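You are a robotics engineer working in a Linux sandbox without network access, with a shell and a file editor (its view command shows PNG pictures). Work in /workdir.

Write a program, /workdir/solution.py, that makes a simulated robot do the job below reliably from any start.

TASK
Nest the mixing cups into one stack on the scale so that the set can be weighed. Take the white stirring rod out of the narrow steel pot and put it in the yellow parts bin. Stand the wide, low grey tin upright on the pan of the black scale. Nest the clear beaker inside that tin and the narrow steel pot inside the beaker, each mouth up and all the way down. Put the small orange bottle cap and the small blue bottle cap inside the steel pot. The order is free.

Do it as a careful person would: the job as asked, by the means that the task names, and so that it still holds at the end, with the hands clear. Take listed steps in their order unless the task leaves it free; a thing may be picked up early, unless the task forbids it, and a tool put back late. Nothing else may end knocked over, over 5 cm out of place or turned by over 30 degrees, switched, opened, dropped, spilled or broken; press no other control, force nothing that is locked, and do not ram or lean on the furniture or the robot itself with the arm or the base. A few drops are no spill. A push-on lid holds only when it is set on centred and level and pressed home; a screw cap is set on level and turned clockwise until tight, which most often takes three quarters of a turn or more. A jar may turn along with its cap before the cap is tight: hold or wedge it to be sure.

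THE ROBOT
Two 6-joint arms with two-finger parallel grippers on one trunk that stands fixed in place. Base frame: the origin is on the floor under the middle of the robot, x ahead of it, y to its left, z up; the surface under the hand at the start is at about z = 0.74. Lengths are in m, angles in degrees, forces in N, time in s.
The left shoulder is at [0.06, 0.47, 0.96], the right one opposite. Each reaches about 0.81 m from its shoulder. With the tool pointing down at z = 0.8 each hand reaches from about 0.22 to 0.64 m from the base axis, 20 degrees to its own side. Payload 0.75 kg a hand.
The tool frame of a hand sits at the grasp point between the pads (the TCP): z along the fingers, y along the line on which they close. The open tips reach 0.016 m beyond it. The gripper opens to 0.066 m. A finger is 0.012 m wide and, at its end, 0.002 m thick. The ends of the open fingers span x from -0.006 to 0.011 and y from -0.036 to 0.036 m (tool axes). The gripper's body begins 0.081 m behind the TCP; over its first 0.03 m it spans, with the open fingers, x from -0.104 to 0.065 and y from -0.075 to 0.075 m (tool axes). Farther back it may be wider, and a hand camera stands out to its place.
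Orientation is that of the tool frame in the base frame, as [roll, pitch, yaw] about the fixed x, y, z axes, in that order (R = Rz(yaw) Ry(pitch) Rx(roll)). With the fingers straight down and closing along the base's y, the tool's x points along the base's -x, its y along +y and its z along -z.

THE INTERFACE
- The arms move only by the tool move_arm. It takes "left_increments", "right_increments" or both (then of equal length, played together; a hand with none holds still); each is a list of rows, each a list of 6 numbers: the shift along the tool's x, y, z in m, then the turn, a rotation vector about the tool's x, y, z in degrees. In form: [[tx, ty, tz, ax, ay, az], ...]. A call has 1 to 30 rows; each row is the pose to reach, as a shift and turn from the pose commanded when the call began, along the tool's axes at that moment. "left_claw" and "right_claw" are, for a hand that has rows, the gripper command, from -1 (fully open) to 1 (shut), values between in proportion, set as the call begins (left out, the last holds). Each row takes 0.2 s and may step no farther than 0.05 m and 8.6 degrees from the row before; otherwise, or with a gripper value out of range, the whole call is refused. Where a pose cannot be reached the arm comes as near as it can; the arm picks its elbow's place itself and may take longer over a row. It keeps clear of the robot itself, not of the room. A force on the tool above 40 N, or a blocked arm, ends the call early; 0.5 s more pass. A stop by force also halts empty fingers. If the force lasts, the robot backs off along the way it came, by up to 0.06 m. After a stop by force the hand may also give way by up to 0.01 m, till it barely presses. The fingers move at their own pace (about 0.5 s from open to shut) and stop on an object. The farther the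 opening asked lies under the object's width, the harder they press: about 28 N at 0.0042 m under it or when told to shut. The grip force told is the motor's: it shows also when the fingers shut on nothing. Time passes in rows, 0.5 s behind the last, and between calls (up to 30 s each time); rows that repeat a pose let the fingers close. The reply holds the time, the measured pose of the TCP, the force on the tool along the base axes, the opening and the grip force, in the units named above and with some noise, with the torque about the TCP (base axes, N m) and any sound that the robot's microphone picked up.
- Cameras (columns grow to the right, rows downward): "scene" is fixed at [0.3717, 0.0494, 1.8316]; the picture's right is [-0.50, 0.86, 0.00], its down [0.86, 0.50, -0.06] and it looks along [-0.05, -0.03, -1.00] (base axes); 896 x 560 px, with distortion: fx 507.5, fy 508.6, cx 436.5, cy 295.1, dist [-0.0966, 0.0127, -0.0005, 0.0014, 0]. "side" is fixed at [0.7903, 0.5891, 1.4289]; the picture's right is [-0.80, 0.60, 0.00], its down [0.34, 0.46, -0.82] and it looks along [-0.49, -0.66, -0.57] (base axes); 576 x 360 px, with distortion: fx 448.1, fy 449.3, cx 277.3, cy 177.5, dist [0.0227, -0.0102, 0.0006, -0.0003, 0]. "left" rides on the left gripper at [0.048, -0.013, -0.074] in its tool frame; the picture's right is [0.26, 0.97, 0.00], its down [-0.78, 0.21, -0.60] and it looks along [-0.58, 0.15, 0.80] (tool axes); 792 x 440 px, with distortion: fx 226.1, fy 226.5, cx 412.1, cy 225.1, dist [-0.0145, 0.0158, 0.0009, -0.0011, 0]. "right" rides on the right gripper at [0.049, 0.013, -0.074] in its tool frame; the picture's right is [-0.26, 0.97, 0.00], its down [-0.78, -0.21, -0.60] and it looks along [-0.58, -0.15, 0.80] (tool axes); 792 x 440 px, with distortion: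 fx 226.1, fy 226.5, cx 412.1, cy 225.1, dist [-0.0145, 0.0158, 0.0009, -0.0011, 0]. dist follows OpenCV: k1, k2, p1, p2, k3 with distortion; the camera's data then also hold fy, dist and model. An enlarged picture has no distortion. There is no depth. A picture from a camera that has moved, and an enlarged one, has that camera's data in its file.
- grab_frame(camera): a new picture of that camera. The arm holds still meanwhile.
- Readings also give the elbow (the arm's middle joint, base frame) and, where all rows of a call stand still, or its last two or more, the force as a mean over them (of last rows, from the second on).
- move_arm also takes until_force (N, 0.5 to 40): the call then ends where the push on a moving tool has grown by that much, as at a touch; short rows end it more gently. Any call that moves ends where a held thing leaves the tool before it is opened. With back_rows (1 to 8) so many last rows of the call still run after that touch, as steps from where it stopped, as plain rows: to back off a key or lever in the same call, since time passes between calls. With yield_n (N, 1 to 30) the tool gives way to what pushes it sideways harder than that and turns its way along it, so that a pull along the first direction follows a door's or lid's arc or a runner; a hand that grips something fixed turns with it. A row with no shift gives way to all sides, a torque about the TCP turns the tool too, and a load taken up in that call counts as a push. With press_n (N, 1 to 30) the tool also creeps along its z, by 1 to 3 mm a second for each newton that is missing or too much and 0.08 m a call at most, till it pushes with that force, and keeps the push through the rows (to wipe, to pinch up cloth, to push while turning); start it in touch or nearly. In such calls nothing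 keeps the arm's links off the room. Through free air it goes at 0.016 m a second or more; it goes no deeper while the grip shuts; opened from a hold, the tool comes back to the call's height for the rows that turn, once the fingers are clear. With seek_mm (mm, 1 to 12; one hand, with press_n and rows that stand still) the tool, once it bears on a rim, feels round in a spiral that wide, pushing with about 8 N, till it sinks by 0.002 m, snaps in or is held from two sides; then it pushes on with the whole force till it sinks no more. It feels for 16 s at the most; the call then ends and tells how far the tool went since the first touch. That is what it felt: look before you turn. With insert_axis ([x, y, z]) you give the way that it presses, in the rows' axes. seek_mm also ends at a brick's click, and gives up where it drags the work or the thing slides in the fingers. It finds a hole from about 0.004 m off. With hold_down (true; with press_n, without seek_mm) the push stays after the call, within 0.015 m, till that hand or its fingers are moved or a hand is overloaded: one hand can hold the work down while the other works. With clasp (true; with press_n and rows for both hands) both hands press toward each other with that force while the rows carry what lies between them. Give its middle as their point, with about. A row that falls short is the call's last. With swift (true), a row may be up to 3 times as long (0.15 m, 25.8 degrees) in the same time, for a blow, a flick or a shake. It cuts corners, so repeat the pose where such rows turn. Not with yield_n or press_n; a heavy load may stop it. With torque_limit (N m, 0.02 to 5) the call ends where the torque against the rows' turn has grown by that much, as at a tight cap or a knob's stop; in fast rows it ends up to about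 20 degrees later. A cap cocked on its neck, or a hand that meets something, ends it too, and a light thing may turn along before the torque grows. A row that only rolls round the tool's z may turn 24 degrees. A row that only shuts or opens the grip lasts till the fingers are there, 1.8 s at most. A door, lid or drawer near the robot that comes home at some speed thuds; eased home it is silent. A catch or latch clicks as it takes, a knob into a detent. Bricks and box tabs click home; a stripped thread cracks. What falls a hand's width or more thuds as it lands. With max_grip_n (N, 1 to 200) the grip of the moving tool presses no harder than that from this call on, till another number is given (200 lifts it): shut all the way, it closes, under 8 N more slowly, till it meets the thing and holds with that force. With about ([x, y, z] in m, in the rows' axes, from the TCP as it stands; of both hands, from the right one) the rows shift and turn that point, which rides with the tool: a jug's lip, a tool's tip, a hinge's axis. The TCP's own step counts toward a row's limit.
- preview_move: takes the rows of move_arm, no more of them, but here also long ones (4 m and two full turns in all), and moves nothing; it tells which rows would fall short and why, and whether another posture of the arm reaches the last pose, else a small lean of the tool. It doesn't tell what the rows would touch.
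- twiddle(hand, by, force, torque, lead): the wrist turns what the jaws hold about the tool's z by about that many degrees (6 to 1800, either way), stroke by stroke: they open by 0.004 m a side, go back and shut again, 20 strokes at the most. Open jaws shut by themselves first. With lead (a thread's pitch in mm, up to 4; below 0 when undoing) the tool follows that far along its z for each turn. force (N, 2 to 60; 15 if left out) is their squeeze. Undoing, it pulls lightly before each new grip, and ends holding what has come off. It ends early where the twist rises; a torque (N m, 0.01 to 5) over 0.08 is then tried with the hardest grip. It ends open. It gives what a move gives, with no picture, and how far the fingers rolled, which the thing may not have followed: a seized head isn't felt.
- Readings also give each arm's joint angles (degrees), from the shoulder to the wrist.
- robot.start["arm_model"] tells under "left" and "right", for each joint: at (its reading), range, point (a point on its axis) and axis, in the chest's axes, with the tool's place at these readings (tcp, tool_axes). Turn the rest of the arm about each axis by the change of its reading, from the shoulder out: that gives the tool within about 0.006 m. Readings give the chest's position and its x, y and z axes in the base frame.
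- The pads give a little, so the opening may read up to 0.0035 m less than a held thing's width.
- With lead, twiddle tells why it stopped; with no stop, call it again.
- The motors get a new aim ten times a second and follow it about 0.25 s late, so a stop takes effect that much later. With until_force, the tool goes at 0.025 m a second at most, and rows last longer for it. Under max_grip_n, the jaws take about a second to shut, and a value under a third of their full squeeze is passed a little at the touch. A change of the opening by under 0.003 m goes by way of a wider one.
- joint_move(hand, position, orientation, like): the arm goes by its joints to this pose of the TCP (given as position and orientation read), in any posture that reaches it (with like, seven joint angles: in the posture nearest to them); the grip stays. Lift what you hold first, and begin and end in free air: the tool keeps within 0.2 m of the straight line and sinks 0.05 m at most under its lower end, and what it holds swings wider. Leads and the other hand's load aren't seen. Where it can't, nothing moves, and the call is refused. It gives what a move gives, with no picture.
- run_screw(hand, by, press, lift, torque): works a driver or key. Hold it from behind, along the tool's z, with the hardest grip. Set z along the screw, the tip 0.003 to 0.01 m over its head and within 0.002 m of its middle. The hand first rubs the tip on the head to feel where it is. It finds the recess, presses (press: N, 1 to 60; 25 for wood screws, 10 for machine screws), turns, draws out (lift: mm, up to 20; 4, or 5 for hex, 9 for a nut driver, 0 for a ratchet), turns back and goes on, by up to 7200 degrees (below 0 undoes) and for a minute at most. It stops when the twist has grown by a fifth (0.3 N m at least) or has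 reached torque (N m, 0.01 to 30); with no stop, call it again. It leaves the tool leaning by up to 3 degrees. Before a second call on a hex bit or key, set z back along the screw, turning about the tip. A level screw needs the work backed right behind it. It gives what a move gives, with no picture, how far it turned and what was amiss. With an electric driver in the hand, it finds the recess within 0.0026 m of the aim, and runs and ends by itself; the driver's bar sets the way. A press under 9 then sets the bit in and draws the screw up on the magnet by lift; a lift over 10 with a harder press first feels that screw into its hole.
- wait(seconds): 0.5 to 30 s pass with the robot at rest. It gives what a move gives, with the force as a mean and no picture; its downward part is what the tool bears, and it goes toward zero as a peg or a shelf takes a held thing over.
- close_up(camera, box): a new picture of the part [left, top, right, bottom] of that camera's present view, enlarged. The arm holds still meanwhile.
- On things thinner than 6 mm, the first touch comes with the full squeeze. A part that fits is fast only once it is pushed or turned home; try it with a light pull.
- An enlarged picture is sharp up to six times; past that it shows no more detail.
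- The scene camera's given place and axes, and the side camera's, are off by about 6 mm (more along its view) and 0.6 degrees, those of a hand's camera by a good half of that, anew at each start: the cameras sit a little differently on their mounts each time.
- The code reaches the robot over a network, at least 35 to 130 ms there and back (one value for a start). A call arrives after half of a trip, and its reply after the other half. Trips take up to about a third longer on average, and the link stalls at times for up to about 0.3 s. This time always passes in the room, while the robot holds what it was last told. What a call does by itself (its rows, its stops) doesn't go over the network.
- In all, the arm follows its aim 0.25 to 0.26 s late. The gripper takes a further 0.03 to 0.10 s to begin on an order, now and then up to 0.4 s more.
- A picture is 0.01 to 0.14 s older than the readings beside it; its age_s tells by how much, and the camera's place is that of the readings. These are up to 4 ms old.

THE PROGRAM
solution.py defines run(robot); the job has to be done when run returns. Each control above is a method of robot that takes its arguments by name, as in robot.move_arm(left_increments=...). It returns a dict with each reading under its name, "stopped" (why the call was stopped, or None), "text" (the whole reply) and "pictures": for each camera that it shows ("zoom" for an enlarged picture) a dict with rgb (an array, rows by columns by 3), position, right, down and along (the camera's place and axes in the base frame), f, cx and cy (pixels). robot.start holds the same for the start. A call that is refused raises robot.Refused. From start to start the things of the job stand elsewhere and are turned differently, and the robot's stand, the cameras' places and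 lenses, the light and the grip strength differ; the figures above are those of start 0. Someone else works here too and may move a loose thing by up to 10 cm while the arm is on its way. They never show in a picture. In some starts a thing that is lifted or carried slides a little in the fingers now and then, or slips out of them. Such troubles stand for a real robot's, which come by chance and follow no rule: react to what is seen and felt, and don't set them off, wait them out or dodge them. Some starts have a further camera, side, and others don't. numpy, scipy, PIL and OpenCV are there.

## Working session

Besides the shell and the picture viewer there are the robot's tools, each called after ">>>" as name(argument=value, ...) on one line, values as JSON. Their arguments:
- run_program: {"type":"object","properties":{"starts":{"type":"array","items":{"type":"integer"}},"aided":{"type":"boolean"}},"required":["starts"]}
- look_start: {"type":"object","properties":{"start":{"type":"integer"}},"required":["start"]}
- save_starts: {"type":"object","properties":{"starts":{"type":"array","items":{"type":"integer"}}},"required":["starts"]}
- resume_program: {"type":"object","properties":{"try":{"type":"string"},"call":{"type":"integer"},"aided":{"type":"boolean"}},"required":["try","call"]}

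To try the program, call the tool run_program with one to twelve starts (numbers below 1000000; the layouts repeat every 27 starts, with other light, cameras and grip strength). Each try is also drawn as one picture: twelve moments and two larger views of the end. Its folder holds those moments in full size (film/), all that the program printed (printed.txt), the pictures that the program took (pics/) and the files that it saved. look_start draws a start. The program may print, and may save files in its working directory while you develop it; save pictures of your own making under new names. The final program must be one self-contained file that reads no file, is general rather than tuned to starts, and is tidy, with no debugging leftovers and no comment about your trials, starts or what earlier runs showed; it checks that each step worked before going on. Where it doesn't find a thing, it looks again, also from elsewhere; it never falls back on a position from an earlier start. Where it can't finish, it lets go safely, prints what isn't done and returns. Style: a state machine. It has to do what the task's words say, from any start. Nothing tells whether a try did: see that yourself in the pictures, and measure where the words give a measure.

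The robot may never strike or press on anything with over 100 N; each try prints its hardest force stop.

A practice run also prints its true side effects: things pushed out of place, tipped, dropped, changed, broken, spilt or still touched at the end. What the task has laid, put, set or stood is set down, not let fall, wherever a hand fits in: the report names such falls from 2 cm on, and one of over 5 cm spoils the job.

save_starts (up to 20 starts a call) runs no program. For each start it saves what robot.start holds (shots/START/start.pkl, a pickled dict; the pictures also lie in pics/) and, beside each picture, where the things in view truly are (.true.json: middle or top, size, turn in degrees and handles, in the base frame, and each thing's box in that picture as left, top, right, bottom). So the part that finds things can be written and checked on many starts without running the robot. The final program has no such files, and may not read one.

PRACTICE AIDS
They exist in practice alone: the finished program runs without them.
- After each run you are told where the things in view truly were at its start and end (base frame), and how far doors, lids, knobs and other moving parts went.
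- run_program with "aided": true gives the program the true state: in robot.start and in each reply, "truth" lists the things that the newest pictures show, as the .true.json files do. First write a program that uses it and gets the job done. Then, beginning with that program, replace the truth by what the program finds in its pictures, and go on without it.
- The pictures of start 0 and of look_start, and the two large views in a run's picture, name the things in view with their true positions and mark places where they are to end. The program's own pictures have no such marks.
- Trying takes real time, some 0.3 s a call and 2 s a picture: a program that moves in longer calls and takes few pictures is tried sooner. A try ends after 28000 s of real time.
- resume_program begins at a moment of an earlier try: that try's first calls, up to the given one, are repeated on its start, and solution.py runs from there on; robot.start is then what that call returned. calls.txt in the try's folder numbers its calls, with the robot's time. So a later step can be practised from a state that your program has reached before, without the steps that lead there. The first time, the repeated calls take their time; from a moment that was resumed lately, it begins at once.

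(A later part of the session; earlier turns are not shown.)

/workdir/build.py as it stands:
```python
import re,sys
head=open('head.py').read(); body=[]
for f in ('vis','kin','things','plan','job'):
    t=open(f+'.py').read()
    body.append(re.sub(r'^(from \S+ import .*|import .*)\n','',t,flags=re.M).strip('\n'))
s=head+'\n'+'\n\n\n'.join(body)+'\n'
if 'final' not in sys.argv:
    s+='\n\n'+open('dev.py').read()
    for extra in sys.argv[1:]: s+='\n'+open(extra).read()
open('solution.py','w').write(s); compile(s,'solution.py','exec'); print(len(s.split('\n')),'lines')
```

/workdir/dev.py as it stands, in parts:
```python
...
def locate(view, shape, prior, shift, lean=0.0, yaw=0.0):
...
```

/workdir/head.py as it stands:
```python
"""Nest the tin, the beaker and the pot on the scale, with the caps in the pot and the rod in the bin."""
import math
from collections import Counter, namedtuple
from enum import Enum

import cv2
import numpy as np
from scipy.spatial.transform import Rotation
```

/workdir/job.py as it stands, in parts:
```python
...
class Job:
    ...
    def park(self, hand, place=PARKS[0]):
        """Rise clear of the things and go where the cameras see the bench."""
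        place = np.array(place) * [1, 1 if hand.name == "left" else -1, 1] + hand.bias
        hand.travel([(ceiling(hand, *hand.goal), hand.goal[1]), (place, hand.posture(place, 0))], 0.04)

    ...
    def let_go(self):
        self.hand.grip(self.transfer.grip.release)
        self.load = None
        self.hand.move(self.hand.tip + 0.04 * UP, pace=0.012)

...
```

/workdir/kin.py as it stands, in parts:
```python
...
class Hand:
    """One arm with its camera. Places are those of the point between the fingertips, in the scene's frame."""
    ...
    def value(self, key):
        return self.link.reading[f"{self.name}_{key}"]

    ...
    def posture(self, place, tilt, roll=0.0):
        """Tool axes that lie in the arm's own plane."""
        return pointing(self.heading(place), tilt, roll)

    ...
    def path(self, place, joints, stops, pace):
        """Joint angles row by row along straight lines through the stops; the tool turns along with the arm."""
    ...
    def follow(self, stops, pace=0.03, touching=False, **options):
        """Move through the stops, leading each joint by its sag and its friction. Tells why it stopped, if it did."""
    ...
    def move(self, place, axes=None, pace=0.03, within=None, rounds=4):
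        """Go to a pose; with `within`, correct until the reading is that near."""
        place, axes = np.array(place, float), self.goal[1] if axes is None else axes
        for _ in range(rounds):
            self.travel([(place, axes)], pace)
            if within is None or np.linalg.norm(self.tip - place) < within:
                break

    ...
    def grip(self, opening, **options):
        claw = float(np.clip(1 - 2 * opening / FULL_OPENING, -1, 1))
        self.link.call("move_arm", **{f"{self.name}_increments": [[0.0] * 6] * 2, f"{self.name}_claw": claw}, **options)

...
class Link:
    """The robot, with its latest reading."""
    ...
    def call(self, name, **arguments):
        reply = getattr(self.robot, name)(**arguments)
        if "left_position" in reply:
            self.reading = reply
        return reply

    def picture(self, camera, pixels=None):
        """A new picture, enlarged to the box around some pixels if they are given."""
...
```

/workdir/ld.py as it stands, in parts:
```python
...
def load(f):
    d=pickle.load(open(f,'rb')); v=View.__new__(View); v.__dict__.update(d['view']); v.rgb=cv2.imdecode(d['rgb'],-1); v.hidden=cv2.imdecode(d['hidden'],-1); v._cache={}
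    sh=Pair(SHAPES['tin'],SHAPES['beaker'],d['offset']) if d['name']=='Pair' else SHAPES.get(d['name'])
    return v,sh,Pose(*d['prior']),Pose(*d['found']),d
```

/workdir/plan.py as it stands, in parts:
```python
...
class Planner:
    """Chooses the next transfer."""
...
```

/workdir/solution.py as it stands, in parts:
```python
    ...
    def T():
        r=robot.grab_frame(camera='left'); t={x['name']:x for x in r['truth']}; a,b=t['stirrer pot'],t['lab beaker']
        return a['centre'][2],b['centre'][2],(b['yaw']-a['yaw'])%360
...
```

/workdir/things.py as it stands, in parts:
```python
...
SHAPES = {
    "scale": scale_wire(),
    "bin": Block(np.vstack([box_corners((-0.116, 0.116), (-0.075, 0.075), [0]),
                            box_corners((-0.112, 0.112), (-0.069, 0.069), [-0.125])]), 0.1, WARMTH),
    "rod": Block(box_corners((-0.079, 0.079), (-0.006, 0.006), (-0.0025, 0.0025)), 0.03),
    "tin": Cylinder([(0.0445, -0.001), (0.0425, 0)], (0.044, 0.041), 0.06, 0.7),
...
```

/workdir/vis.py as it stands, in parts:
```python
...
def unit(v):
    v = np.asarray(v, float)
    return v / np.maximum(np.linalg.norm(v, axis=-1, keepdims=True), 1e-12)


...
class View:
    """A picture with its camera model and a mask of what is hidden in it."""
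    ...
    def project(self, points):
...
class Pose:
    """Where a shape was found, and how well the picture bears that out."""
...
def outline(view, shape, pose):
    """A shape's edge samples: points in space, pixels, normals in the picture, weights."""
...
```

>>> resume_program(try="014_start5", call=382, aided=true)

```text
start 5: the program ran to its end; ended at 521 s after 15 calls; force stops 0; side effects: stick pot is still touched; picture: runs/019_start5/film.png
truly, at the start (base frame, m): stirring rod middle [0.3, 0.209, 0.816], turned -90.0 degrees; repair kit bin middle [0.456, 0.291, 0.802], turned -21.0 degrees; scrap tin middle [0.263, -0.154, 0.77], turned 149.0 degrees; bench scale pan top [0.468, 0.038, 0.758], turned -90.0 degrees; lab beaker middle [0.399, -0.269, 0.787], turned 118.0 degrees; stirrer pot middle [0.3, 0.228, 0.78], turned -90.0 degrees; lid middle [0.28, 0.108, 0.748], turned -90.0 degrees; lid middle [0.28, -0.022, 0.748], turned -90.0 degrees; bench scale tare button middle [0.364, -0.017, 0.759], slid to -0.0 (shut 0.0, open 0.002); bench scale middle [0.45, 0.038, 0.749], turned -90.0 degrees; barcode scanner middle [0.64, 0.328, 0.836], turned 90.0 degrees; bore gauge middle [0.63, -0.142, 0.91], turned -90.0 degrees
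truly, at the end (base frame, m): stirring rod middle [0.441, 0.297, 0.75], turned -101.0 degrees; repair kit bin middle [0.456, 0.291, 0.802], turned -21.0 degrees; scrap tin middle [0.464, 0.02, 0.788], turned 148.0 degrees; lab beaker middle [0.465, 0.018, 0.826], turned 143.0 degrees; stirrer pot middle [0.464, 0.019, 0.85], turned -51.0 degrees; lid middle [0.458, 0.008, 0.833], turned -45.0 degrees; lid middle [0.468, 0.027, 0.822], turned -69.0 degrees; bench scale middle [0.45, 0.038, 0.749], turned -90.0 degrees; bench scale tare button middle [0.364, -0.017, 0.759], slid to -0.0 (shut 0.0, open 0.002); bore gauge middle [0.63, -0.142, 0.91], turned -90.0 degrees; ink pad middle [0.66, 0.098, 0.748], turned -90.0 degrees; stator middle [0.45, -0.5, 0.907], turned 95.0 degrees; rubber stamp middle [0.69, 0.208, 0.778], turned -90.0 degrees; barcode scanner middle [0.64, 0.328, 0.836], turned 90.0 degrees; barcode scanner trigger middle [0.674, 0.328, 0.865], turned to -0.0 degrees (shut 0.0, open 12.0); earthing finger middle [0.571, -0.5, 0.809], slid to 0.006 (shut 0.0, open 0.012)
truly, parts that move: bench scale tare button slides from 0 (shut) to 2 (open) mm: -0 at the start, -0 to -0 on the way, -0 at the end; barcode scanner trigger turns from 0 (shut) to 12 (open) degrees: -0 at the start, -0 to -0 on the way, -0 at the end; earthing finger slides from 0 (shut) to 12 (open) mm: 6 at the start, 6 to 6 on the way, 6 at the end
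-7 lags 1.2 1.0 2.5 4.7 seat (0.834, 0.809, 194.0) lifted (0.85, 0.826, 194.0)
```

```bash
cd /workdir && ls runs/019_start5/pics; python - <<'E'
import glob,cv2
f=sorted(glob.glob('runs/019_start5/pics/*zoom*.png')); print(f)
im=cv2.imread(f[-1]); print(im.shape); cv2.imwrite('v/a.jpg',im)
E
```

```text
436_left.json
436_left.png
438_left.json
438_left.png
439_zoom.json
439_zoom.png
['runs/019_start5/pics/439_zoom.png']
(358, 576, 3)
```

View /workdir/v/a.jpg

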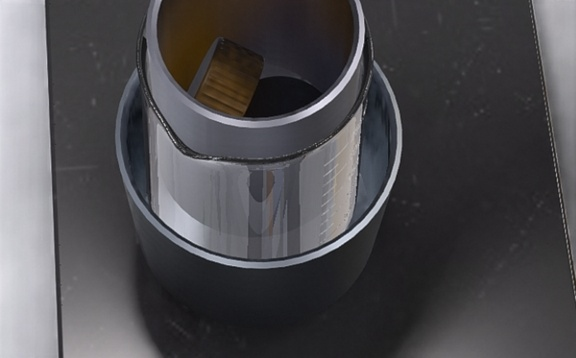

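```bash
cd /workdir && cat > t19.py <<'E'
from things import *
import json
np.set_printoptions(suppress=True,precision=4,linewidth=200)
j=json.load(open('runs/019_start5/pics/439_zoom.json')); j['rgb']=cv2.imread('runs/019_start5/pics/439_zoom.png')[...,::-1]
v=View(j); print(v.place,v.focal)
t=locate(v,SHAPES['tin'],Pose([.464,.02,.818]),[.015]*3,2); print(t.centre,t.support)
d=t.centre-[.464,.02,.818]
im=cv2.resize(np.ascontiguousarray((255*(v.rgb/255.)**.7).astype(np.uint8)[...,::-1]),None,fx=2.5,fy=2.5,interpolation=cv2.INTER_CUBIC)
def draw(sh,p,c):
    for q in outline(v,sh,p)[1]: cv2.circle(im,tuple((((q+.5)*2.5-.5)*16).round().astype(int)),20,c,-1,cv2.LINE_AA,4)
draw(SHAPES['tin'],t,(0,0,255))
b=locate(v,SHAPES['beaker'],Pose(np.array([.4634,.0192,.8735])+d),[.004]*3,1.5); print(b.centre-d,b.support); draw(SHAPES['beaker'],b,(0,255,0))
p=locate(v,SHAPES['pot'],Pose(np.array([.464,.019,.89])+d),[.004]*3,1.5); print(p.centre-d,p.support); draw(SHAPES['pot'],p,(255,0,0))
cv2.imwrite('v/a.jpg',im[:800,200:1150])
E
python t19.py
```

```text
[ 0.8455 -0.0207  1.6187] [2765.7 2765.7]
[0.4541 0.0201 0.8139] 0.6691572121365034
[0.4637 0.0177 0.872 ] 0.669274364235973
[0.4659 0.0179 0.8922] 0.6627351320119623
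```

View /workdir/v/a.jpg

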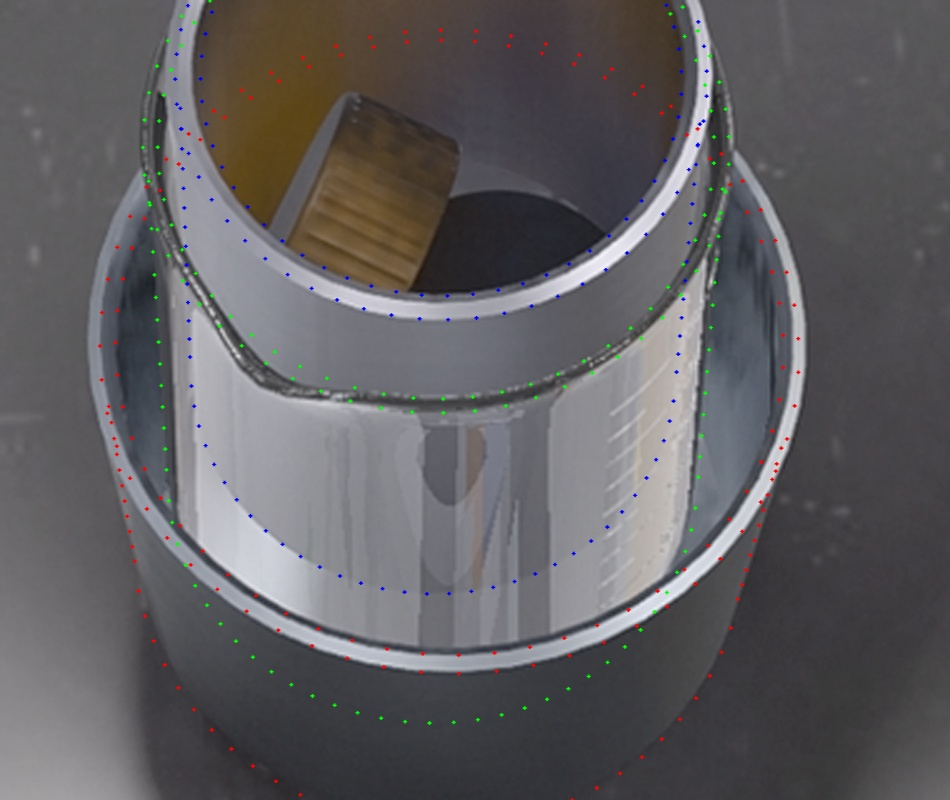

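```bash
cd /workdir && cat runs/017_start5/solution.py; head -3 runs/017_start5/calls.txt; grep -n "" runs/014_start5/calls.txt | sed -n '385,394p' | cut -c1-160; sed -n '386,396p' runs/017_start5/calls.txt | cut -c1-160
```

```text
import sys; sys.path.insert(0,'/workdir')
from plan import *
import pickle
np.set_printoptions(suppress=True,precision=1,linewidth=200)
ANG=13
def run(robot):
    st=pickle.load(open('/workdir/shots/5/start.pkl','rb'))
    class R:
        start=st
        def __getattr__(s,n): return getattr(robot,n)
    L=Link(R()); L.reading=robot.wait(seconds=.5); h=Hand(L,'left'); h.bias=np.array([-7.2,-3.3,3.6])/1000; h.goal=h.tip,h.read_axes
    def T(tag):
        r=robot.grab_frame(camera='left'); t={x['name']:x for x in r['truth']}; a,b=t['stirrer pot'],t['lab beaker']
        print(tag,'tipz %.0f'%(h.tip[2]*1000),'Fz',h.value('ft_force')[2],'pot',a['centre'],a['tilt'],a['yaw'],'bk',b['centre'],b['tilt'],b['yaw'],'rel',(b['yaw']-a['yaw'])%360)
    A=h.read_axes; h.grip(.044); c=np.array([.4348,-.0097,0])+A[:,1]*.0293*[1,1,0]; c[2]=.885
    h.move(c,A,within=.001); T('over'); g=c.copy(); g[2]=.868
    for k in range(12):
        r=h.follow([(g.copy(),A)],.005,touching=True); T('lag %.1f side %s %s'%((h.tip[2]-g[2])*1000,(h.tip-c)[:2]*1000,r))
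        if r: break
        g[:2]-=(h.tip-c)[:2]*.8; g[2]-=.005
    h.move(c+.02*UP); T('end')
1 4.0 s move_arm
2 4.1 s close_up
3 8.9 s move_arm
385:385 506.7 s grab_frame
386:386 509.8 s move_arm
387:387 509.9 s grab_frame
388:388 511.5 s move_arm
389:389 512.5 s move_arm
390:390 514.3 s move_arm
391:391 514.4 s close_up
392:392 518.2 s move_arm
393:393 519.6 s move_arm
394:394 519.8 s grab_frame
386 509.8 s move_arm
387 509.9 s grab_frame
388 511.5 s move_arm
389 512.5 s move_arm
390 514.3 s move_arm
391 515.4 s wait
392 516.6 s move_arm
393 518.0 s move_arm
394 519.2 s move_arm
395 520.4 s move_arm
396 520.5 s grab_frame
```

```bash
cd /workdir && python - <<'E'
s=open('runs/017_start5/solution.py').read()
s=s[:s.index("    def T(tag)")]+'''    def T(tag):
        r=robot.grab_frame(camera='left'); t={x['name']:x for x in r['truth']}; a,b=t['stirrer pot'],t['lab beaker']
        print(tag,'t %.0f'%L.reading['t'],'tipz %.1f'%(h.tip[2]*1000),'Fz',h.value('ft_force')[2],'pot',a['centre'][2],a['tilt'],'bk',b['centre'][2],b['tilt'])
    A=h.read_axes; h.grip(.044); c=np.array([.4348,-.0097,0])+A[:,1]*.0293*[1,1,0]; c[2]=.885
    h.move(c,A,within=.001); g=c.copy(); g[2]=.868
    def go(dz):
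        g[:2]-=(h.tip-c)[:2]*.8; g[2]-=dz
        return h.follow([(g.copy(),A)],.005,touching=True)
    for k in range(5): go(.005*(k>0))
    T('lag %.1f'%((h.tip[2]-g[2])*1000))
    for k in range(3):
        L.call('wait',seconds=30); T('hold lag %.1f'%((h.tip[2]-g[2])*1000))
    for amp in (.003,.006):
      for rep in range(2):
        stops=[(g+amp*np.array([math.cos(a),math.sin(a),0]),A) for a in np.arange(24)*np.pi/3]+[(g.copy(),A)]
        r=h.follow(stops,.02,touching=True); T('circle %s lag %.1f %s'%(amp,(h.tip[2]-g[2])*1000,r))
        g[2]=h.tip[2]-.018
    h.move(c+.02*UP); T('end')
'''
open('solution.py','w').write(s); open('e_hold.py','w').write(s)
E
```

```text
(no output)
```

>>> resume_program(try="014_start5", call=390, aided=true)

```text
start 5: the program ran to its end; ended at 648 s after 28 calls; force stops 0; side effects: none; picture: runs/020_start5/film.png
truly, at the start (base frame, m): stirring rod middle [0.3, 0.209, 0.816], turned -90.0 degrees; repair kit bin middle [0.456, 0.291, 0.802], turned -21.0 degrees; scrap tin middle [0.263, -0.154, 0.77], turned 149.0 degrees; bench scale pan top [0.468, 0.038, 0.758], turned -90.0 degrees; lab beaker middle [0.399, -0.269, 0.787], turned 118.0 degrees; stirrer pot middle [0.3, 0.228, 0.78], turned -90.0 degrees; lid middle [0.28, 0.108, 0.748], turned -90.0 degrees; lid middle [0.28, -0.022, 0.748], turned -90.0 degrees; bench scale tare button middle [0.364, -0.017, 0.759], slid to -0.0 (shut 0.0, open 0.002); bench scale middle [0.45, 0.038, 0.749], turned -90.0 degrees; barcode scanner middle [0.64, 0.328, 0.836], turned 90.0 degrees; bore gauge middle [0.63, -0.142, 0.91], turned -90.0 degrees
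truly, at the end (base frame, m): stirring rod middle [0.441, 0.297, 0.75], turned -101.0 degrees; repair kit bin middle [0.456, 0.291, 0.802], turned -21.0 degrees; scrap tin middle [0.462, 0.019, 0.788], turned 152.0 degrees; bench scale pan top [0.468, 0.038, 0.758], turned -90.0 degrees; lab beaker middle [0.461, 0.019, 0.809], turned 147.0 degrees; stirrer pot middle [0.46, 0.02, 0.82], turned -45.0 degrees; lid middle [0.456, 0.009, 0.803], turned -40.0 degrees; lid middle [0.463, 0.028, 0.792], turned -64.0 degrees; bench scale middle [0.45, 0.038, 0.749], turned -90.0 degrees; bench scale tare button middle [0.364, -0.017, 0.759], slid to -0.0 (shut 0.0, open 0.002); bore gauge middle [0.63, -0.142, 0.91], turned -90.0 degrees; ink pad middle [0.66, 0.098, 0.748], turned -90.0 degrees; stator middle [0.45, -0.5, 0.907], turned 95.0 degrees; rubber stamp middle [0.69, 0.208, 0.778], turned -90.0 degrees; barcode scanner middle [0.64, 0.328, 0.836], turned 90.0 degrees; barcode scanner trigger middle [0.674, 0.328, 0.865], turned to -0.0 degrees (shut 0.0, open 12.0)
truly, parts that move: bench scale tare button slides from 0 (shut) to 2 (open) mm: -0 at the start, -0 to -0 on the way, -0 at the end; earthing finger slides from 0 (shut) to 12 (open) mm: 6 at the start, 6 to 6 on the way, 6 at the end; barcode scanner trigger turns from 0 (shut) to 12 (open) degrees: -0 at the start, -0 to -0 on the way, -0 at the end
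lag 17.5 t 529 tipz 865.5 Fz 16.1 pot 0.831 0 bk 0.809 0
hold lag 11.5 t 560 tipz 859.5 Fz 9.1 pot 0.826 0 bk 0.809 0
hold lag 8.3 t 591 tipz 856.3 Fz 7.9 pot 0.822 1 bk 0.809 0
hold lag 5.9 t 621 tipz 853.9 Fz 8.3 pot 0.821 1 bk 0.809 0
circle 0.003 lag 6.8 None t 628 tipz 854.8 Fz 0.2 pot 0.821 0 bk 0.81 0
circle 0.003 lag 17.2 None t 634 tipz 854.0 Fz 3.7 pot 0.82 0 bk 0.809 0
circle 0.006 lag 17.4 None t 640 tipz 853.4 Fz 4.5 pot 0.82 0 bk 0.809 0
circle 0.006 lag 17.8 None t 646 tipz 853.3 Fz 5.4 pot 0.82 0 bk 0.809 0
end t 648 tipz 905.6 Fz -7.8 pot 0.82 0 bk 0.809 0
```

```bash
cd /workdir && python - <<'E'
s=open('e_hold.py').read()
s=s[:s.index("    for k in range(5): go")]+'''    for k in range(6): go(.005*(k>0))
    for k in range(14):
        go(g[2]-h.tip[2]+.025); L.call('wait',seconds=10)
        T('lag %.1f side %s'%((h.tip[2]-g[2])*1000,(h.tip-c)[:2]*1000))
    g[:]=h.tip; h.follow([(g.copy(),A)],.005,touching=True); h.grip(.03)
    h.move(c+.02*UP); T('end')
    for k in range(2): L.call('wait',seconds=30); T('later')
    L.picture('side',L.lens['side'].project(np.array([[.465,.017,.74],[.465,.017,.92],[.42,.06,.8],[.51,-.03,.8]])))
'''
open('solution.py','w').write(s); open('e_hold2.py','w').write(s)
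E
```

```text
(no output)
```

>>> resume_program(try="014_start5", call=390, aided=true)

```text
start 5: the program ran to its end; ended at 763 s after 62 calls; force stops 0; side effects: none; picture: runs/021_start5/film.png
truly, at the start (base frame, m): stirring rod middle [0.3, 0.209, 0.816], turned -90.0 degrees; repair kit bin middle [0.456, 0.291, 0.802], turned -21.0 degrees; scrap tin middle [0.263, -0.154, 0.77], turned 149.0 degrees; bench scale pan top [0.468, 0.038, 0.758], turned -90.0 degrees; lab beaker middle [0.399, -0.269, 0.787], turned 118.0 degrees; stirrer pot middle [0.3, 0.228, 0.78], turned -90.0 degrees; lid middle [0.28, 0.108, 0.748], turned -90.0 degrees; lid middle [0.28, -0.022, 0.748], turned -90.0 degrees; bench scale tare button middle [0.364, -0.017, 0.759], slid to -0.0 (shut 0.0, open 0.002); bench scale middle [0.45, 0.038, 0.749], turned -90.0 degrees; barcode scanner middle [0.64, 0.328, 0.836], turned 90.0 degrees; bore gauge middle [0.63, -0.142, 0.91], turned -90.0 degrees
truly, at the end (base frame, m): stirring rod middle [0.441, 0.297, 0.75], turned -101.0 degrees; repair kit bin middle [0.456, 0.291, 0.802], turned -21.0 degrees; scrap tin middle [0.462, 0.021, 0.788], turned 150.0 degrees; bench scale pan top [0.468, 0.038, 0.758], turned -90.0 degrees; lab beaker middle [0.461, 0.022, 0.809], turned 148.0 degrees; stirrer pot middle [0.46, 0.023, 0.811], turned -44.0 degrees; lid middle [0.456, 0.012, 0.794], turned -40.0 degrees; lid middle [0.463, 0.031, 0.783], turned -64.0 degrees; bench scale middle [0.45, 0.038, 0.749], turned -90.0 degrees; bench scale tare button middle [0.364, -0.017, 0.759], slid to -0.0 (shut 0.0, open 0.002); bore gauge middle [0.63, -0.142, 0.91], turned -90.0 degrees; ink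 pad middle [0.66, 0.098, 0.748], turned -90.0 degrees; stator middle [0.45, -0.5, 0.907], turned 95.0 degrees; rubber stamp middle [0.69, 0.208, 0.778], turned -90.0 degrees; barcode scanner middle [0.64, 0.328, 0.836], turned 90.0 degrees; earthing finger middle [0.571, -0.5, 0.809], slid to 0.006 (shut 0.0, open 0.012)
truly, parts that move: bench scale tare button slides from 0 (shut) to 2 (open) mm: -0 at the start, -0 to -0 on the way, -0 at the end; earthing finger slides from 0 (shut) to 12 (open) mm: 6 at the start, 6 to 6 on the way, 6 at the end
lag 23.6 side [-0.5  0.1] t 541 tipz 864.1 Fz 4.6 pot 0.83 0 bk 0.809 0
lag 20.4 side [-0.1 -1. ] t 553 tipz 859.5 Fz 14.9 pot 0.826 0 bk 0.809 0
lag 22.4 side [ 0.6 -0.8] t 565 tipz 856.9 Fz 16.9 pot 0.823 0 bk 0.809 0
lag 22.7 side [ 0.8 -0.8] t 577 tipz 854.6 Fz 16.4 pot 0.821 0 bk 0.809 0
lag 23.0 side [ 1.3 -0.1] t 589 tipz 852.6 Fz 17.2 pot 0.819 0 bk 0.809 0
lag 23.2 side [0.1 0. ] t 601 tipz 850.8 Fz 15.5 pot 0.817 0 bk 0.809 0
lag 23.3 side [-0.7  0.3] t 613 tipz 849.1 Fz 17.4 pot 0.816 0 bk 0.809 0
lag 23.7 side [ 0.3 -1.6] t 625 tipz 847.8 Fz 13.0 pot 0.815 1 bk 0.809 0
lag 24.5 side [-1.8  1.7] t 637 tipz 847.3 Fz 4.9 pot 0.814 0 bk 0.809 0
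lag 23.6 side [0.3 0.1] t 649 tipz 845.9 Fz 14.6 pot 0.813 1 bk 0.809 0
lag 23.4 side [0.2 0. ] t 661 tipz 844.3 Fz 17.5 pot 0.811 0 bk 0.809 0
lag 24.6 side [0.4 0. ] t 673 tipz 843.9 Fz 18.7 pot 0.811 0 bk 0.809 0
lag 24.9 side [ 0.6 -0.4] t 685 tipz 843.8 Fz 18.0 pot 0.811 0 bk 0.809 0
lag 25.5 side [-0.5  1.3] t 697 tipz 844.3 Fz 5.7 pot 0.811 0 bk 0.809 0
end t 702 tipz 903.9 Fz -9.2 pot 0.811 0 bk 0.809 0
later t 732 tipz 915.6 Fz -1.4 pot 0.811 0 bk 0.809 0
later t 763 tipz 919.9 Fz -1.3 pot 0.811 0 bk 0.809 0
```

```bash
cd /workdir && tail -12 runs/021_start5/calls.txt && cat > e_hold3.py <<'E'
import sys; sys.path.insert(0,'/workdir')
from plan import *
import pickle
np.set_printoptions(suppress=True,precision=1,linewidth=200)
def run(robot):
    st=pickle.load(open('/workdir/shots/5/start.pkl','rb'))
    class R:
        start=st
        def __getattr__(s,n): return getattr(robot,n)
    L=Link(R()); L.reading=robot.wait(seconds=.5); h=Hand(L,'left'); h.bias=np.array([-7.2,-3.3,3.6])/1000; h.goal=h.tip,h.read_axes
    def T(tag):
        r=robot.grab_frame(camera='left'); t={x['name']:x for x in r['truth']}; a,b=t['stirrer pot'],t['lab beaker']
        if tag: print(tag,'tipz %.1f'%(h.tip[2]*1000),'Fz',h.value('ft_force')[2],'pot',a['centre'],a['tilt'],'bk',b['centre'][2],b['tilt'])
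        return np.array(a['centre'])
    A=h.posture(h.tip,18); out=-unit(A[:,0]*[1,1,0])
    c0=np.array([.4348,-.0097,0])+A[:,1]*.0293*[1,1,0]-[.464,.018,0]
    for fwd,op in ((.005,.043),(.009,.040),(.013,.036)):
        c=c0+T('')*[1,1,0]+fwd*out; c[2]=.865; h.grip(op)
        h.move(c,A,within=.001); g=c.copy(); g[2]=.848
        def go(dz):
            g[:2]-=(h.tip-c)[:2]*.8; g[2]-=dz
            return h.follow([(g.copy(),A)],.005,touching=True)
        for k in range(6): go(.005*(k>0))
        for k in range(3):
            go(g[2]-h.tip[2]+.025); L.call('wait',seconds=15)
            T('fwd %s lag %.1f side %s'%(fwd,(h.tip[2]-g[2])*1000,(h.tip-c)[:2]*1000))
        h.follow([(h.tip,A)],.005,touching=True); h.grip(.03); h.move(c+.01*UP)
E
cp e_hold3.py solution.py
```

```text
441 686.1 s move_arm
442 696.7 s wait
443 696.8 s grab_frame
444 699.0 s move_arm
445 700.2 s move_arm
446 701.7 s move_arm
447 701.8 s grab_frame
448 732.4 s wait
449 732.5 s grab_frame
450 763.1 s wait
451 763.2 s grab_frame
452 763.3 s close_up
```

>>> resume_program(try="021_start5", call=447, aided=true)

```text
start 5: the program ran to its end; ended at 914 s after 71 calls; force stops 0; side effects: none; picture: runs/022_start5/film.png
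truly, at the start (base frame, m): stirring rod middle [0.3, 0.209, 0.816], turned -90.0 degrees; repair kit bin middle [0.456, 0.291, 0.802], turned -21.0 degrees; scrap tin middle [0.263, -0.154, 0.77], turned 149.0 degrees; bench scale pan top [0.468, 0.038, 0.758], turned -90.0 degrees; lab beaker middle [0.399, -0.269, 0.787], turned 118.0 degrees; stirrer pot middle [0.3, 0.228, 0.78], turned -90.0 degrees; lid middle [0.28, 0.108, 0.748], turned -90.0 degrees; lid middle [0.28, -0.022, 0.748], turned -90.0 degrees; bench scale tare button middle [0.364, -0.017, 0.759], slid to -0.0 (shut 0.0, open 0.002); bench scale middle [0.45, 0.038, 0.749], turned -90.0 degrees; barcode scanner middle [0.64, 0.328, 0.836], turned 90.0 degrees; bore gauge middle [0.63, -0.142, 0.91], turned -90.0 degrees
truly, at the end (base frame, m): stirring rod middle [0.441, 0.297, 0.75], turned -101.0 degrees; repair kit bin middle [0.456, 0.291, 0.802], turned -21.0 degrees; scrap tin middle [0.463, 0.017, 0.788], turned 151.0 degrees; lab beaker middle [0.467, 0.014, 0.809], turned 149.0 degrees; stirrer pot middle [0.465, 0.015, 0.81], turned -44.0 degrees; lid middle [0.461, 0.004, 0.793], turned -38.0 degrees; lid middle [0.469, 0.023, 0.782], turned -65.0 degrees; bench scale middle [0.45, 0.038, 0.749], turned -90.0 degrees; bench scale tare button middle [0.364, -0.017, 0.759], slid to -0.0 (shut 0.0, open 0.002); bore gauge middle [0.63, -0.142, 0.91], turned -90.0 degrees; ink pad middle [0.66, 0.098, 0.748], turned -90.0 degrees; stator middle [0.45, -0.5, 0.907], turned 95.0 degrees; rubber stamp middle [0.69, 0.208, 0.778], turned -90.0 degrees; barcode scanner middle [0.64, 0.328, 0.836], turned 90.0 degrees; earthing finger middle [0.571, -0.5, 0.809], slid to 0.006 (shut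 0.0, open 0.012)
truly, parts that move: bench scale tare button slides from 0 (shut) to 2 (open) mm: -0 at the start, -0 to -0 on the way, -0 at the end; earthing finger slides from 0 (shut) to 12 (open) mm: 6 at the start, 6 to 6 on the way, 6 at the end
fwd 0.005 lag 24.0 side [ 0.7 -1.3] tipz 842.9 Fz 17.4 pot [0.459, 0.022, 0.811] 0 bk 0.809 0
fwd 0.005 lag 25.4 side [-1.5 -0. ] tipz 843.3 Fz 5.3 pot [0.458, 0.024, 0.811] 0 bk 0.809 0
fwd 0.005 lag 24.4 side [ 0.6 -0.9] tipz 842.7 Fz 14.1 pot [0.459, 0.023, 0.811] 0 bk 0.809 0
fwd 0.009 lag 23.9 side [ 3.  -1.5] tipz 840.2 Fz 17.7 pot [0.464, 0.019, 0.81] 0 bk 0.809 0
fwd 0.009 lag 25.3 side [-2.3  1. ] tipz 840.4 Fz 3.9 pot [0.46, 0.021, 0.81] 0 bk 0.809 0
fwd 0.009 lag 24.4 side [ 2.  -2.2] tipz 839.9 Fz 15.9 pot [0.464, 0.018, 0.81] 0 bk 0.809 0
fwd 0.013 lag 21.9 side [ 0.7 -1.8] tipz 839.9 Fz 13.3 pot [0.464, 0.014, 0.81] 1 bk 0.809 1
fwd 0.013 lag 25.2 side [0.  0.7] tipz 840.1 Fz 3.5 pot [0.464, 0.016, 0.81] 1 bk 0.809 0
fwd 0.013 lag 24.2 side [ 1.5 -0.8] tipz 839.3 Fz 13.9 pot [0.466, 0.015, 0.81] 1 bk 0.809 0
```

```bash
cd /workdir && python - <<'E'
s=open('e_hold3.py').read()
s=s[:s.index("    for fwd,op")]+'''    for side in (-1,1):
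        c=c0+T('')*[1,1,0]+A[:,1]*.034*side+.002*out; c[2]=.87; h.grip(.016)
        h.move(c,A,within=.001); c[2]=.8535; h.move(c,A,within=.001); h.grip(0); T('pinch %.4f'%h.opening); h.grip(h.opening+.002); c=h.tip; g=c.copy()
        def go(dz):
            g[:2]-=(h.tip-c)[:2]*.8; g[2]-=dz
            return h.follow([(g.copy(),A)],.005,touching=True)
        for k in range(4): go(.005)
        for k in range(4):
            go(g[2]-h.tip[2]+.018); L.call('wait',seconds=15)
            T('w %.4f lag %.1f side %s'%(h.opening,(h.tip[2]-g[2])*1000,(h.tip-c)[:2]*1000))
        h.follow([(h.tip,A)],.005,touching=True); h.grip(.012); h.move(c+.02*UP); T('up')
'''
open('solution.py','w').write(s); open('e_hold4.py','w').write(s)
E
```

```text
(no output)
```

>>> resume_program(try="021_start5", call=447, aided=true)

```text
start 5: the program ran to its end; ended at 892 s after 63 calls; force stops 0; side effects: none; picture: runs/023_start5/film.png
truly, at the start (base frame, m): stirring rod middle [0.3, 0.209, 0.816], turned -90.0 degrees; repair kit bin middle [0.456, 0.291, 0.802], turned -21.0 degrees; scrap tin middle [0.263, -0.154, 0.77], turned 149.0 degrees; bench scale pan top [0.468, 0.038, 0.758], turned -90.0 degrees; lab beaker middle [0.399, -0.269, 0.787], turned 118.0 degrees; stirrer pot middle [0.3, 0.228, 0.78], turned -90.0 degrees; lid middle [0.28, 0.108, 0.748], turned -90.0 degrees; lid middle [0.28, -0.022, 0.748], turned -90.0 degrees; bench scale tare button middle [0.364, -0.017, 0.759], slid to -0.0 (shut 0.0, open 0.002); bench scale middle [0.45, 0.038, 0.749], turned -90.0 degrees; barcode scanner middle [0.64, 0.328, 0.836], turned 90.0 degrees; bore gauge middle [0.63, -0.142, 0.91], turned -90.0 degrees
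truly, at the end (base frame, m): stirring rod middle [0.441, 0.297, 0.75], turned -101.0 degrees; repair kit bin middle [0.456, 0.291, 0.802], turned -21.0 degrees; scrap tin middle [0.46, 0.019, 0.788], turned 153.0 degrees; lab beaker middle [0.463, 0.016, 0.809], turned 150.0 degrees; stirrer pot middle [0.462, 0.017, 0.81], turned -43.0 degrees; lid middle [0.458, 0.006, 0.793], turned -35.0 degrees; lid middle [0.465, 0.026, 0.782], turned -67.0 degrees; bench scale middle [0.45, 0.038, 0.749], turned -90.0 degrees; bench scale tare button middle [0.364, -0.017, 0.759], slid to -0.0 (shut 0.0, open 0.002); ink pad middle [0.66, 0.098, 0.748], turned -90.0 degrees; bore gauge middle [0.63, -0.142, 0.91], turned -90.0 degrees; rubber stamp middle [0.69, 0.208, 0.778], turned -90.0 degrees; stator middle [0.45, -0.5, 0.907], turned 95.0 degrees; barcode scanner middle [0.64, 0.328, 0.836], turned 90.0 degrees; barcode scanner trigger middle [0.674, 0.328, 0.865], turned to -0.0 degrees (shut 0.0, open 12.0); earthing finger middle [0.571, -0.5, 0.809], slid to 0.006 (shut 0.0, open 0.012)
truly, parts that move: bench scale tare button slides from 0 (shut) to 2 (open) mm: -0 at the start, -0 to -0 on the way, -0 at the end; barcode scanner trigger turns from 0 (shut) to 12 (open) degrees: -0 at the start, -0 to -0 on the way, -0 at the end; earthing finger slides from 0 (shut) to 12 (open) mm: 6 at the start, 6 to 6 on the way, 6 at the end
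pinch 0.0053 tipz 855.7 Fz -4.5 pot [0.458, 0.021, 0.812] 2 bk 0.81 2
w 0.0075 lag 5.8 side [ 0.7 -1.3] tipz 827.1 Fz 6.0 pot [0.459, 0.02, 0.812] 1 bk 0.809 0
w 0.0088 lag 8.1 side [-0.7 -0.6] tipz 817.2 Fz 10.0 pot [0.456, 0.021, 0.812] 2 bk 0.81 2
w 0.0092 lag 14.6 side [ 2.4 -0.9] tipz 813.8 Fz 13.6 pot [0.457, 0.022, 0.811] 1 bk 0.81 1
w 0.0092 lag 18.3 side [ 0.7 -0.5] tipz 814.1 Fz 0.3 pot [0.456, 0.022, 0.812] 1 bk 0.81 1
up tipz 874.9 Fz -8.4 pot [0.459, 0.018, 0.811] 0 bk 0.809 0
pinch 0.0053 tipz 852.8 Fz 7.2 pot [0.46, 0.018, 0.811] 1 bk 0.809 0
w 0.0083 lag 3.1 side [-1.   0.4] tipz 822.8 Fz 8.2 pot [0.46, 0.019, 0.811] 1 bk 0.81 1
w 0.0092 lag 10.9 side [ 1.6 -2.6] tipz 815.8 Fz 12.0 pot [0.462, 0.018, 0.811] 2 bk 0.81 1
w 0.0095 lag 16.5 side [ 1.6 -2.4] tipz 814.3 Fz 15.4 pot [0.462, 0.019, 0.811] 2 bk 0.81 2
w 0.0092 lag 18.2 side [-0.9  0.4] tipz 814.5 Fz 2.6 pot [0.46, 0.022, 0.811] 2 bk 0.811 2
up tipz 870.1 Fz -8.6 pot [0.462, 0.017, 0.81] 0 bk 0.809 0
```

```bash
cd /workdir && cat > e_floor.py <<'E'
HOST["blue cap"]="beaker"; Planner.ORDER=("blue cap",)
Planner.is_ready=lambda s,n: not _D.get('did')
_rel=Job.release
def _r(self):
    self.let_go(); self.park(self.hand); self.link.call('wait',seconds=2); return State.FINISH
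Job.release=_r
E
python build.py e_floor.py
```

```text
1585 lines
```

>>> run_program(starts=[9])

```text
start 9: the program ran to its end; ended at 53 s after 36 calls; force stops 0; side effects: none; picture: runs/024_start9/film.png
truly, at the start (base frame, m): stirring rod middle [0.35, 0.151, 0.816], turned -90.0 degrees; repair kit bin middle [0.495, 0.214, 0.802], turned -4.0 degrees; scrap tin middle [0.378, -0.313, 0.77], turned 127.0 degrees; bench scale pan top [0.518, -0.02, 0.758], turned -90.0 degrees; lab beaker middle [0.422, -0.184, 0.787], turned 50.0 degrees; stirrer pot middle [0.35, 0.17, 0.78], turned -90.0 degrees; lid middle [0.33, 0.05, 0.748], turned -90.0 degrees; lid middle [0.33, -0.08, 0.748], turned -90.0 degrees; bench scale tare button middle [0.414, -0.075, 0.759], slid to -0.0 (shut 0.0, open 0.002); bench scale middle [0.5, -0.02, 0.749], turned -90.0 degrees; bore gauge middle [0.68, -0.2, 0.91], turned -90.0 degrees
truly, at the end (base frame, m): stirring rod middle [0.35, 0.151, 0.816], turned -90.0 degrees; repair kit bin middle [0.495, 0.214, 0.802], turned -4.0 degrees; scrap tin middle [0.378, -0.313, 0.77], turned 127.0 degrees; bench scale pan top [0.518, -0.02, 0.758], turned -90.0 degrees; lab beaker middle [0.422, -0.184, 0.787], turned 50.0 degrees; stirrer pot middle [0.35, 0.17, 0.78], turned -90.0 degrees; lid middle [0.33, 0.05, 0.748], turned -90.0 degrees; lid middle [0.422, -0.181, 0.752], turned -107.0 degrees; stator middle [0.5, -0.55, 0.907], turned 95.0 degrees; pad of route cards middle [0.37, 0.5, 0.745], turned -90.0 degrees; sponge middle [0.4, 0.65, 0.756]
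truly, parts that move: bench scale tare button slides from 0 (shut) to 2 (open) mm: -0 at the start, -0 to -0 on the way, -0 at the end; earthing finger slides from 0 (shut) to 12 (open) mm: 6 at the start, 6 to 6 on the way, 6 at the end
Not done: the rod is not in or on the bin; the tin is not in or on the scale; the beaker is not in or on the tin; the blue cap is not in or on the beaker; the orange cap is not in or on the pot; the pot is not in or on the beaker.
```

```bash
cd /workdir && python - <<'E'
s=open('e_hold3.py').read()
s=s[:s.index("    for fwd,op")]+'''    A=h.posture(h.tip,23); h.grip(0)
    for reach in (.028,):
        m=c0+T('')*[1,1,0]; c=m+.018*out; c[2]=.87
        h.move(c,A,within=.001); c[2]=.8525; h.move(c,A,within=.001); T('in')
        c=m+reach*out; c[2]=.8525; h.move(c,A,pace=.004); T('wall %s'%((h.tip-c)*1000)); c=h.tip; g=c.copy()
        def go(dz):
            g[:2]-=(h.tip-c)[:2]*.5; g[2]-=dz
            return h.follow([(g.copy(),A)],.005,touching=True)
        for k in range(4): go(.005)
        T('w %.4f lag %.1f side %s'%(h.opening,(h.tip[2]-g[2])*1000,(h.tip-c)[:2]*1000))
        for k in range(6):
            if h.tip[2]<.835: break
            go(g[2]-h.tip[2]+.02); L.call('wait',seconds=12)
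            T('lag %.1f side %s'%((h.tip[2]-g[2])*1000,(h.tip-c)[:2]*1000))
        h.follow([(h.tip,A)],.005,touching=True); h.move(c+.02*UP-.01*out); T('up')
    for k in range(3): L.call('wait',seconds=30)
    T('later')
'''
open('solution.py','w').write(s); open('e_hold5.py','w').write(s)
E
```

```text
(no output)
```

>>> resume_program(try="021_start5", call=447, aided=true)

```text
start 5: the program ran to its end; ended at 873 s after 38 calls; force stops 0; side effects: none; picture: runs/025_start5/film.png
truly, at the start (base frame, m): stirring rod middle [0.3, 0.209, 0.816], turned -90.0 degrees; repair kit bin middle [0.456, 0.291, 0.802], turned -21.0 degrees; scrap tin middle [0.263, -0.154, 0.77], turned 149.0 degrees; bench scale pan top [0.468, 0.038, 0.758], turned -90.0 degrees; lab beaker middle [0.399, -0.269, 0.787], turned 118.0 degrees; stirrer pot middle [0.3, 0.228, 0.78], turned -90.0 degrees; lid middle [0.28, 0.108, 0.748], turned -90.0 degrees; lid middle [0.28, -0.022, 0.748], turned -90.0 degrees; bench scale tare button middle [0.364, -0.017, 0.759], slid to -0.0 (shut 0.0, open 0.002); bench scale middle [0.45, 0.038, 0.749], turned -90.0 degrees; barcode scanner middle [0.64, 0.328, 0.836], turned 90.0 degrees; bore gauge middle [0.63, -0.142, 0.91], turned -90.0 degrees
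truly, at the end (base frame, m): stirring rod middle [0.441, 0.297, 0.75], turned -101.0 degrees; repair kit bin middle [0.456, 0.291, 0.802], turned -21.0 degrees; scrap tin middle [0.462, 0.021, 0.788], turned 150.0 degrees; lab beaker middle [0.465, 0.017, 0.809], turned 148.0 degrees; stirrer pot middle [0.463, 0.018, 0.81], turned -45.0 degrees; lid middle [0.459, 0.007, 0.793], turned -40.0 degrees; lid middle [0.467, 0.027, 0.782], turned -65.0 degrees; bench scale middle [0.45, 0.038, 0.749], turned -90.0 degrees; bench scale tare button middle [0.364, -0.017, 0.759], slid to -0.0 (shut 0.0, open 0.002); bore gauge middle [0.63, -0.142, 0.91], turned -90.0 degrees; ink pad middle [0.66, 0.098, 0.748], turned -90.0 degrees; stator middle [0.45, -0.5, 0.907], turned 95.0 degrees; rubber stamp middle [0.69, 0.208, 0.778], turned -90.0 degrees; barcode scanner middle [0.64, 0.328, 0.836], turned 90.0 degrees; barcode scanner trigger middle [0.674, 0.328, 0.865], turned to -0.0 degrees (shut 0.0, open 12.0); earthing finger middle [0.571, -0.5, 0.809], slid to 0.006 (shut 0.0, open 0.012)
truly, parts that move: bench scale tare button slides from 0 (shut) to 2 (open) mm: -0 at the start, -0 to -0 on the way, -0 at the end; barcode scanner trigger turns from 0 (shut) to 12 (open) degrees: -0 at the start, -0 to -0 on the way, -0 at the end; earthing finger slides from 0 (shut) to 12 (open) mm: 6 at the start, 6 to 6 on the way, 6 at the end
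in tipz 849.3 Fz -2.8 pot [0.46, 0.023, 0.811] 0 bk 0.809 0
wall [-0.5 -0.   0.2] tipz 852.7 Fz -0.9 pot [0.463, 0.019, 0.811] 0 bk 0.809 0
w 0.0000 lag 19.1 side [ 3.  -3.9] tipz 851.8 Fz 16.3 pot [0.464, 0.017, 0.812] 3 bk 0.81 3
lag 19.8 side [-0.5 -0. ] tipz 851.6 Fz 3.9 pot [0.463, 0.019, 0.811] 1 bk 0.809 0
lag 18.8 side [ 1.8 -3.3] tipz 850.4 Fz 12.5 pot [0.464, 0.017, 0.811] 3 bk 0.81 2
lag 15.2 side [-1.2  5.2] tipz 845.6 Fz 0.8 pot [0.463, 0.018, 0.81] 0 bk 0.809 0
lag -0.3 side [-2.1  2.2] tipz 825.3 Fz 2.9 pot [0.463, 0.018, 0.81] 0 bk 0.809 0
up tipz 871.3 Fz -7.5 pot [0.463, 0.018, 0.81] 0 bk 0.809 0
later tipz 889.4 Fz -1.5 pot [0.463, 0.018, 0.81] 0 bk 0.809 0
```

```bash
cd /workdir && grep -n wait runs/022_start5/calls.txt | tail -9; grep -n wait runs/025_start5/calls.txt | tail -7; printf 'def run(robot):\n    robot.wait(seconds=1)\n' > solution.py
```

```text
460:460 732.6 s wait
463:463 749.5 s wait
466:466 766.6 s wait
484:484 803.6 s wait
487:487 820.6 s wait
490:490 837.5 s wait
508:508 874.6 s wait
511:511 891.6 s wait
514:514 908.6 s wait
468:468 735.6 s wait
471:471 749.5 s wait
474:474 763.6 s wait
477:477 777.7 s wait
482:482 811.4 s wait
483:483 842.0 s wait
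484:484 872.6 s wait
```

>>> resume_program(try="021_start5", call=439)

```text
start 5: the program ran to its end; ended at 686 s after 1 calls; force stops 0; side effects: mixing cup is still touched; stick pot is still touched; picture: runs/026_start5/film.png
truly, at the start (base frame, m): stirring rod middle [0.3, 0.209, 0.816], turned -90.0 degrees; repair kit bin middle [0.456, 0.291, 0.802], turned -21.0 degrees; scrap tin middle [0.263, -0.154, 0.77], turned 149.0 degrees; bench scale pan top [0.468, 0.038, 0.758], turned -90.0 degrees; lab beaker middle [0.399, -0.269, 0.787], turned 118.0 degrees; stirrer pot middle [0.3, 0.228, 0.78], turned -90.0 degrees; lid middle [0.28, 0.108, 0.748], turned -90.0 degrees; lid middle [0.28, -0.022, 0.748], turned -90.0 degrees; bench scale tare button middle [0.364, -0.017, 0.759], slid to -0.0 (shut 0.0, open 0.002); bench scale middle [0.45, 0.038, 0.749], turned -90.0 degrees; barcode scanner middle [0.64, 0.328, 0.836], turned 90.0 degrees; bore gauge middle [0.63, -0.142, 0.91], turned -90.0 degrees
truly, at the end (base frame, m): stirring rod middle [0.441, 0.297, 0.75], turned -101.0 degrees; repair kit bin middle [0.456, 0.291, 0.802], turned -21.0 degrees; scrap tin middle [0.463, 0.021, 0.788], turned 150.0 degrees; lab beaker middle [0.463, 0.019, 0.809], turned 149.0 degrees; stirrer pot middle [0.462, 0.02, 0.811], turned -44.0 degrees; lid middle [0.457, 0.008, 0.794], turned -37.0 degrees; lid middle [0.465, 0.028, 0.783], turned -63.0 degrees; bench scale middle [0.45, 0.038, 0.749], turned -90.0 degrees; bench scale tare button middle [0.364, -0.017, 0.759], slid to -0.0 (shut 0.0, open 0.002); ink pad middle [0.66, 0.098, 0.748], turned -90.0 degrees; bore gauge middle [0.63, -0.142, 0.91],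 turned -90.0 degrees; rubber stamp middle [0.69, 0.208, 0.778], turned -90.0 degrees; stator middle [0.45, -0.5, 0.907], turned 95.0 degrees; barcode scanner middle [0.64, 0.328, 0.836], turned 90.0 degrees; earthing finger middle [0.571, -0.5, 0.809], slid to 0.006 (shut 0.0, open 0.012)
truly, parts that move: bench scale tare button slides from 0 (shut) to 2 (open) mm: -0 at the start, -0 to -0 on the way, -0 at the end; earthing finger slides from 0 (shut) to 12 (open) mm: 6 at the start, 6 to 6 on the way, 6 at the end
```

>>> resume_program(try="022_start5", call=490)

```text
start 5: the program ran to its end; ended at 839 s after 1 calls; force stops 0; side effects: mixing cup is still touched; stick pot is still touched; picture: runs/027_start5/film.png
truly, at the start (base frame, m): stirring rod middle [0.3, 0.209, 0.816], turned -90.0 degrees; repair kit bin middle [0.456, 0.291, 0.802], turned -21.0 degrees; scrap tin middle [0.263, -0.154, 0.77], turned 149.0 degrees; bench scale pan top [0.468, 0.038, 0.758], turned -90.0 degrees; lab beaker middle [0.399, -0.269, 0.787], turned 118.0 degrees; stirrer pot middle [0.3, 0.228, 0.78], turned -90.0 degrees; lid middle [0.28, 0.108, 0.748], turned -90.0 degrees; lid middle [0.28, -0.022, 0.748], turned -90.0 degrees; bench scale tare button middle [0.364, -0.017, 0.759], slid to -0.0 (shut 0.0, open 0.002); bench scale middle [0.45, 0.038, 0.749], turned -90.0 degrees; barcode scanner middle [0.64, 0.328, 0.836], turned 90.0 degrees; bore gauge middle [0.63, -0.142, 0.91], turned -90.0 degrees
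truly, at the end (base frame, m): stirring rod middle [0.441, 0.297, 0.75], turned -101.0 degrees; repair kit bin middle [0.456, 0.291, 0.802], turned -21.0 degrees; scrap tin middle [0.462, 0.02, 0.788], turned 150.0 degrees; lab beaker middle [0.465, 0.017, 0.809], turned 150.0 degrees; stirrer pot middle [0.464, 0.018, 0.81], turned -42.0 degrees; lid middle [0.46, 0.007, 0.793], turned -35.0 degrees; lid middle [0.467, 0.027, 0.782], turned -63.0 degrees; bench scale middle [0.45, 0.038, 0.749], turned -90.0 degrees; bench scale tare button middle [0.364, -0.017, 0.759], slid to -0.0 (shut 0.0, open 0.002); ink pad middle [0.66, 0.098, 0.748], turned -90.0 degrees; bore gauge middle [0.63, -0.142, 0.91], turned -90.0 degrees; rubber stamp middle [0.69, 0.208, 0.778], turned -90.0 degrees; stator middle [0.45, -0.5, 0.907], turned 95.0 degrees; barcode scanner middle [0.64, 0.328, 0.836], turned 90.0 degrees; barcode scanner trigger middle [0.674, 0.328, 0.865], turned to -0.0 degrees (shut 0.0, open 12.0); earthing finger middle [0.571, -0.5, 0.809], slid to 0.006 (shut 0.0, open 0.012)
truly, parts that move: bench scale tare button slides from 0 (shut) to 2 (open) mm: -0 at the start, -0 to -0 on the way, -0 at the end; barcode scanner trigger turns from 0 (shut) to 12 (open) degrees: -0 at the start, -0 to -0 on the way, -0 at the end; earthing finger slides from 0 (shut) to 12 (open) mm: 6 at the start, 6 to 6 on the way, 6 at the end
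```

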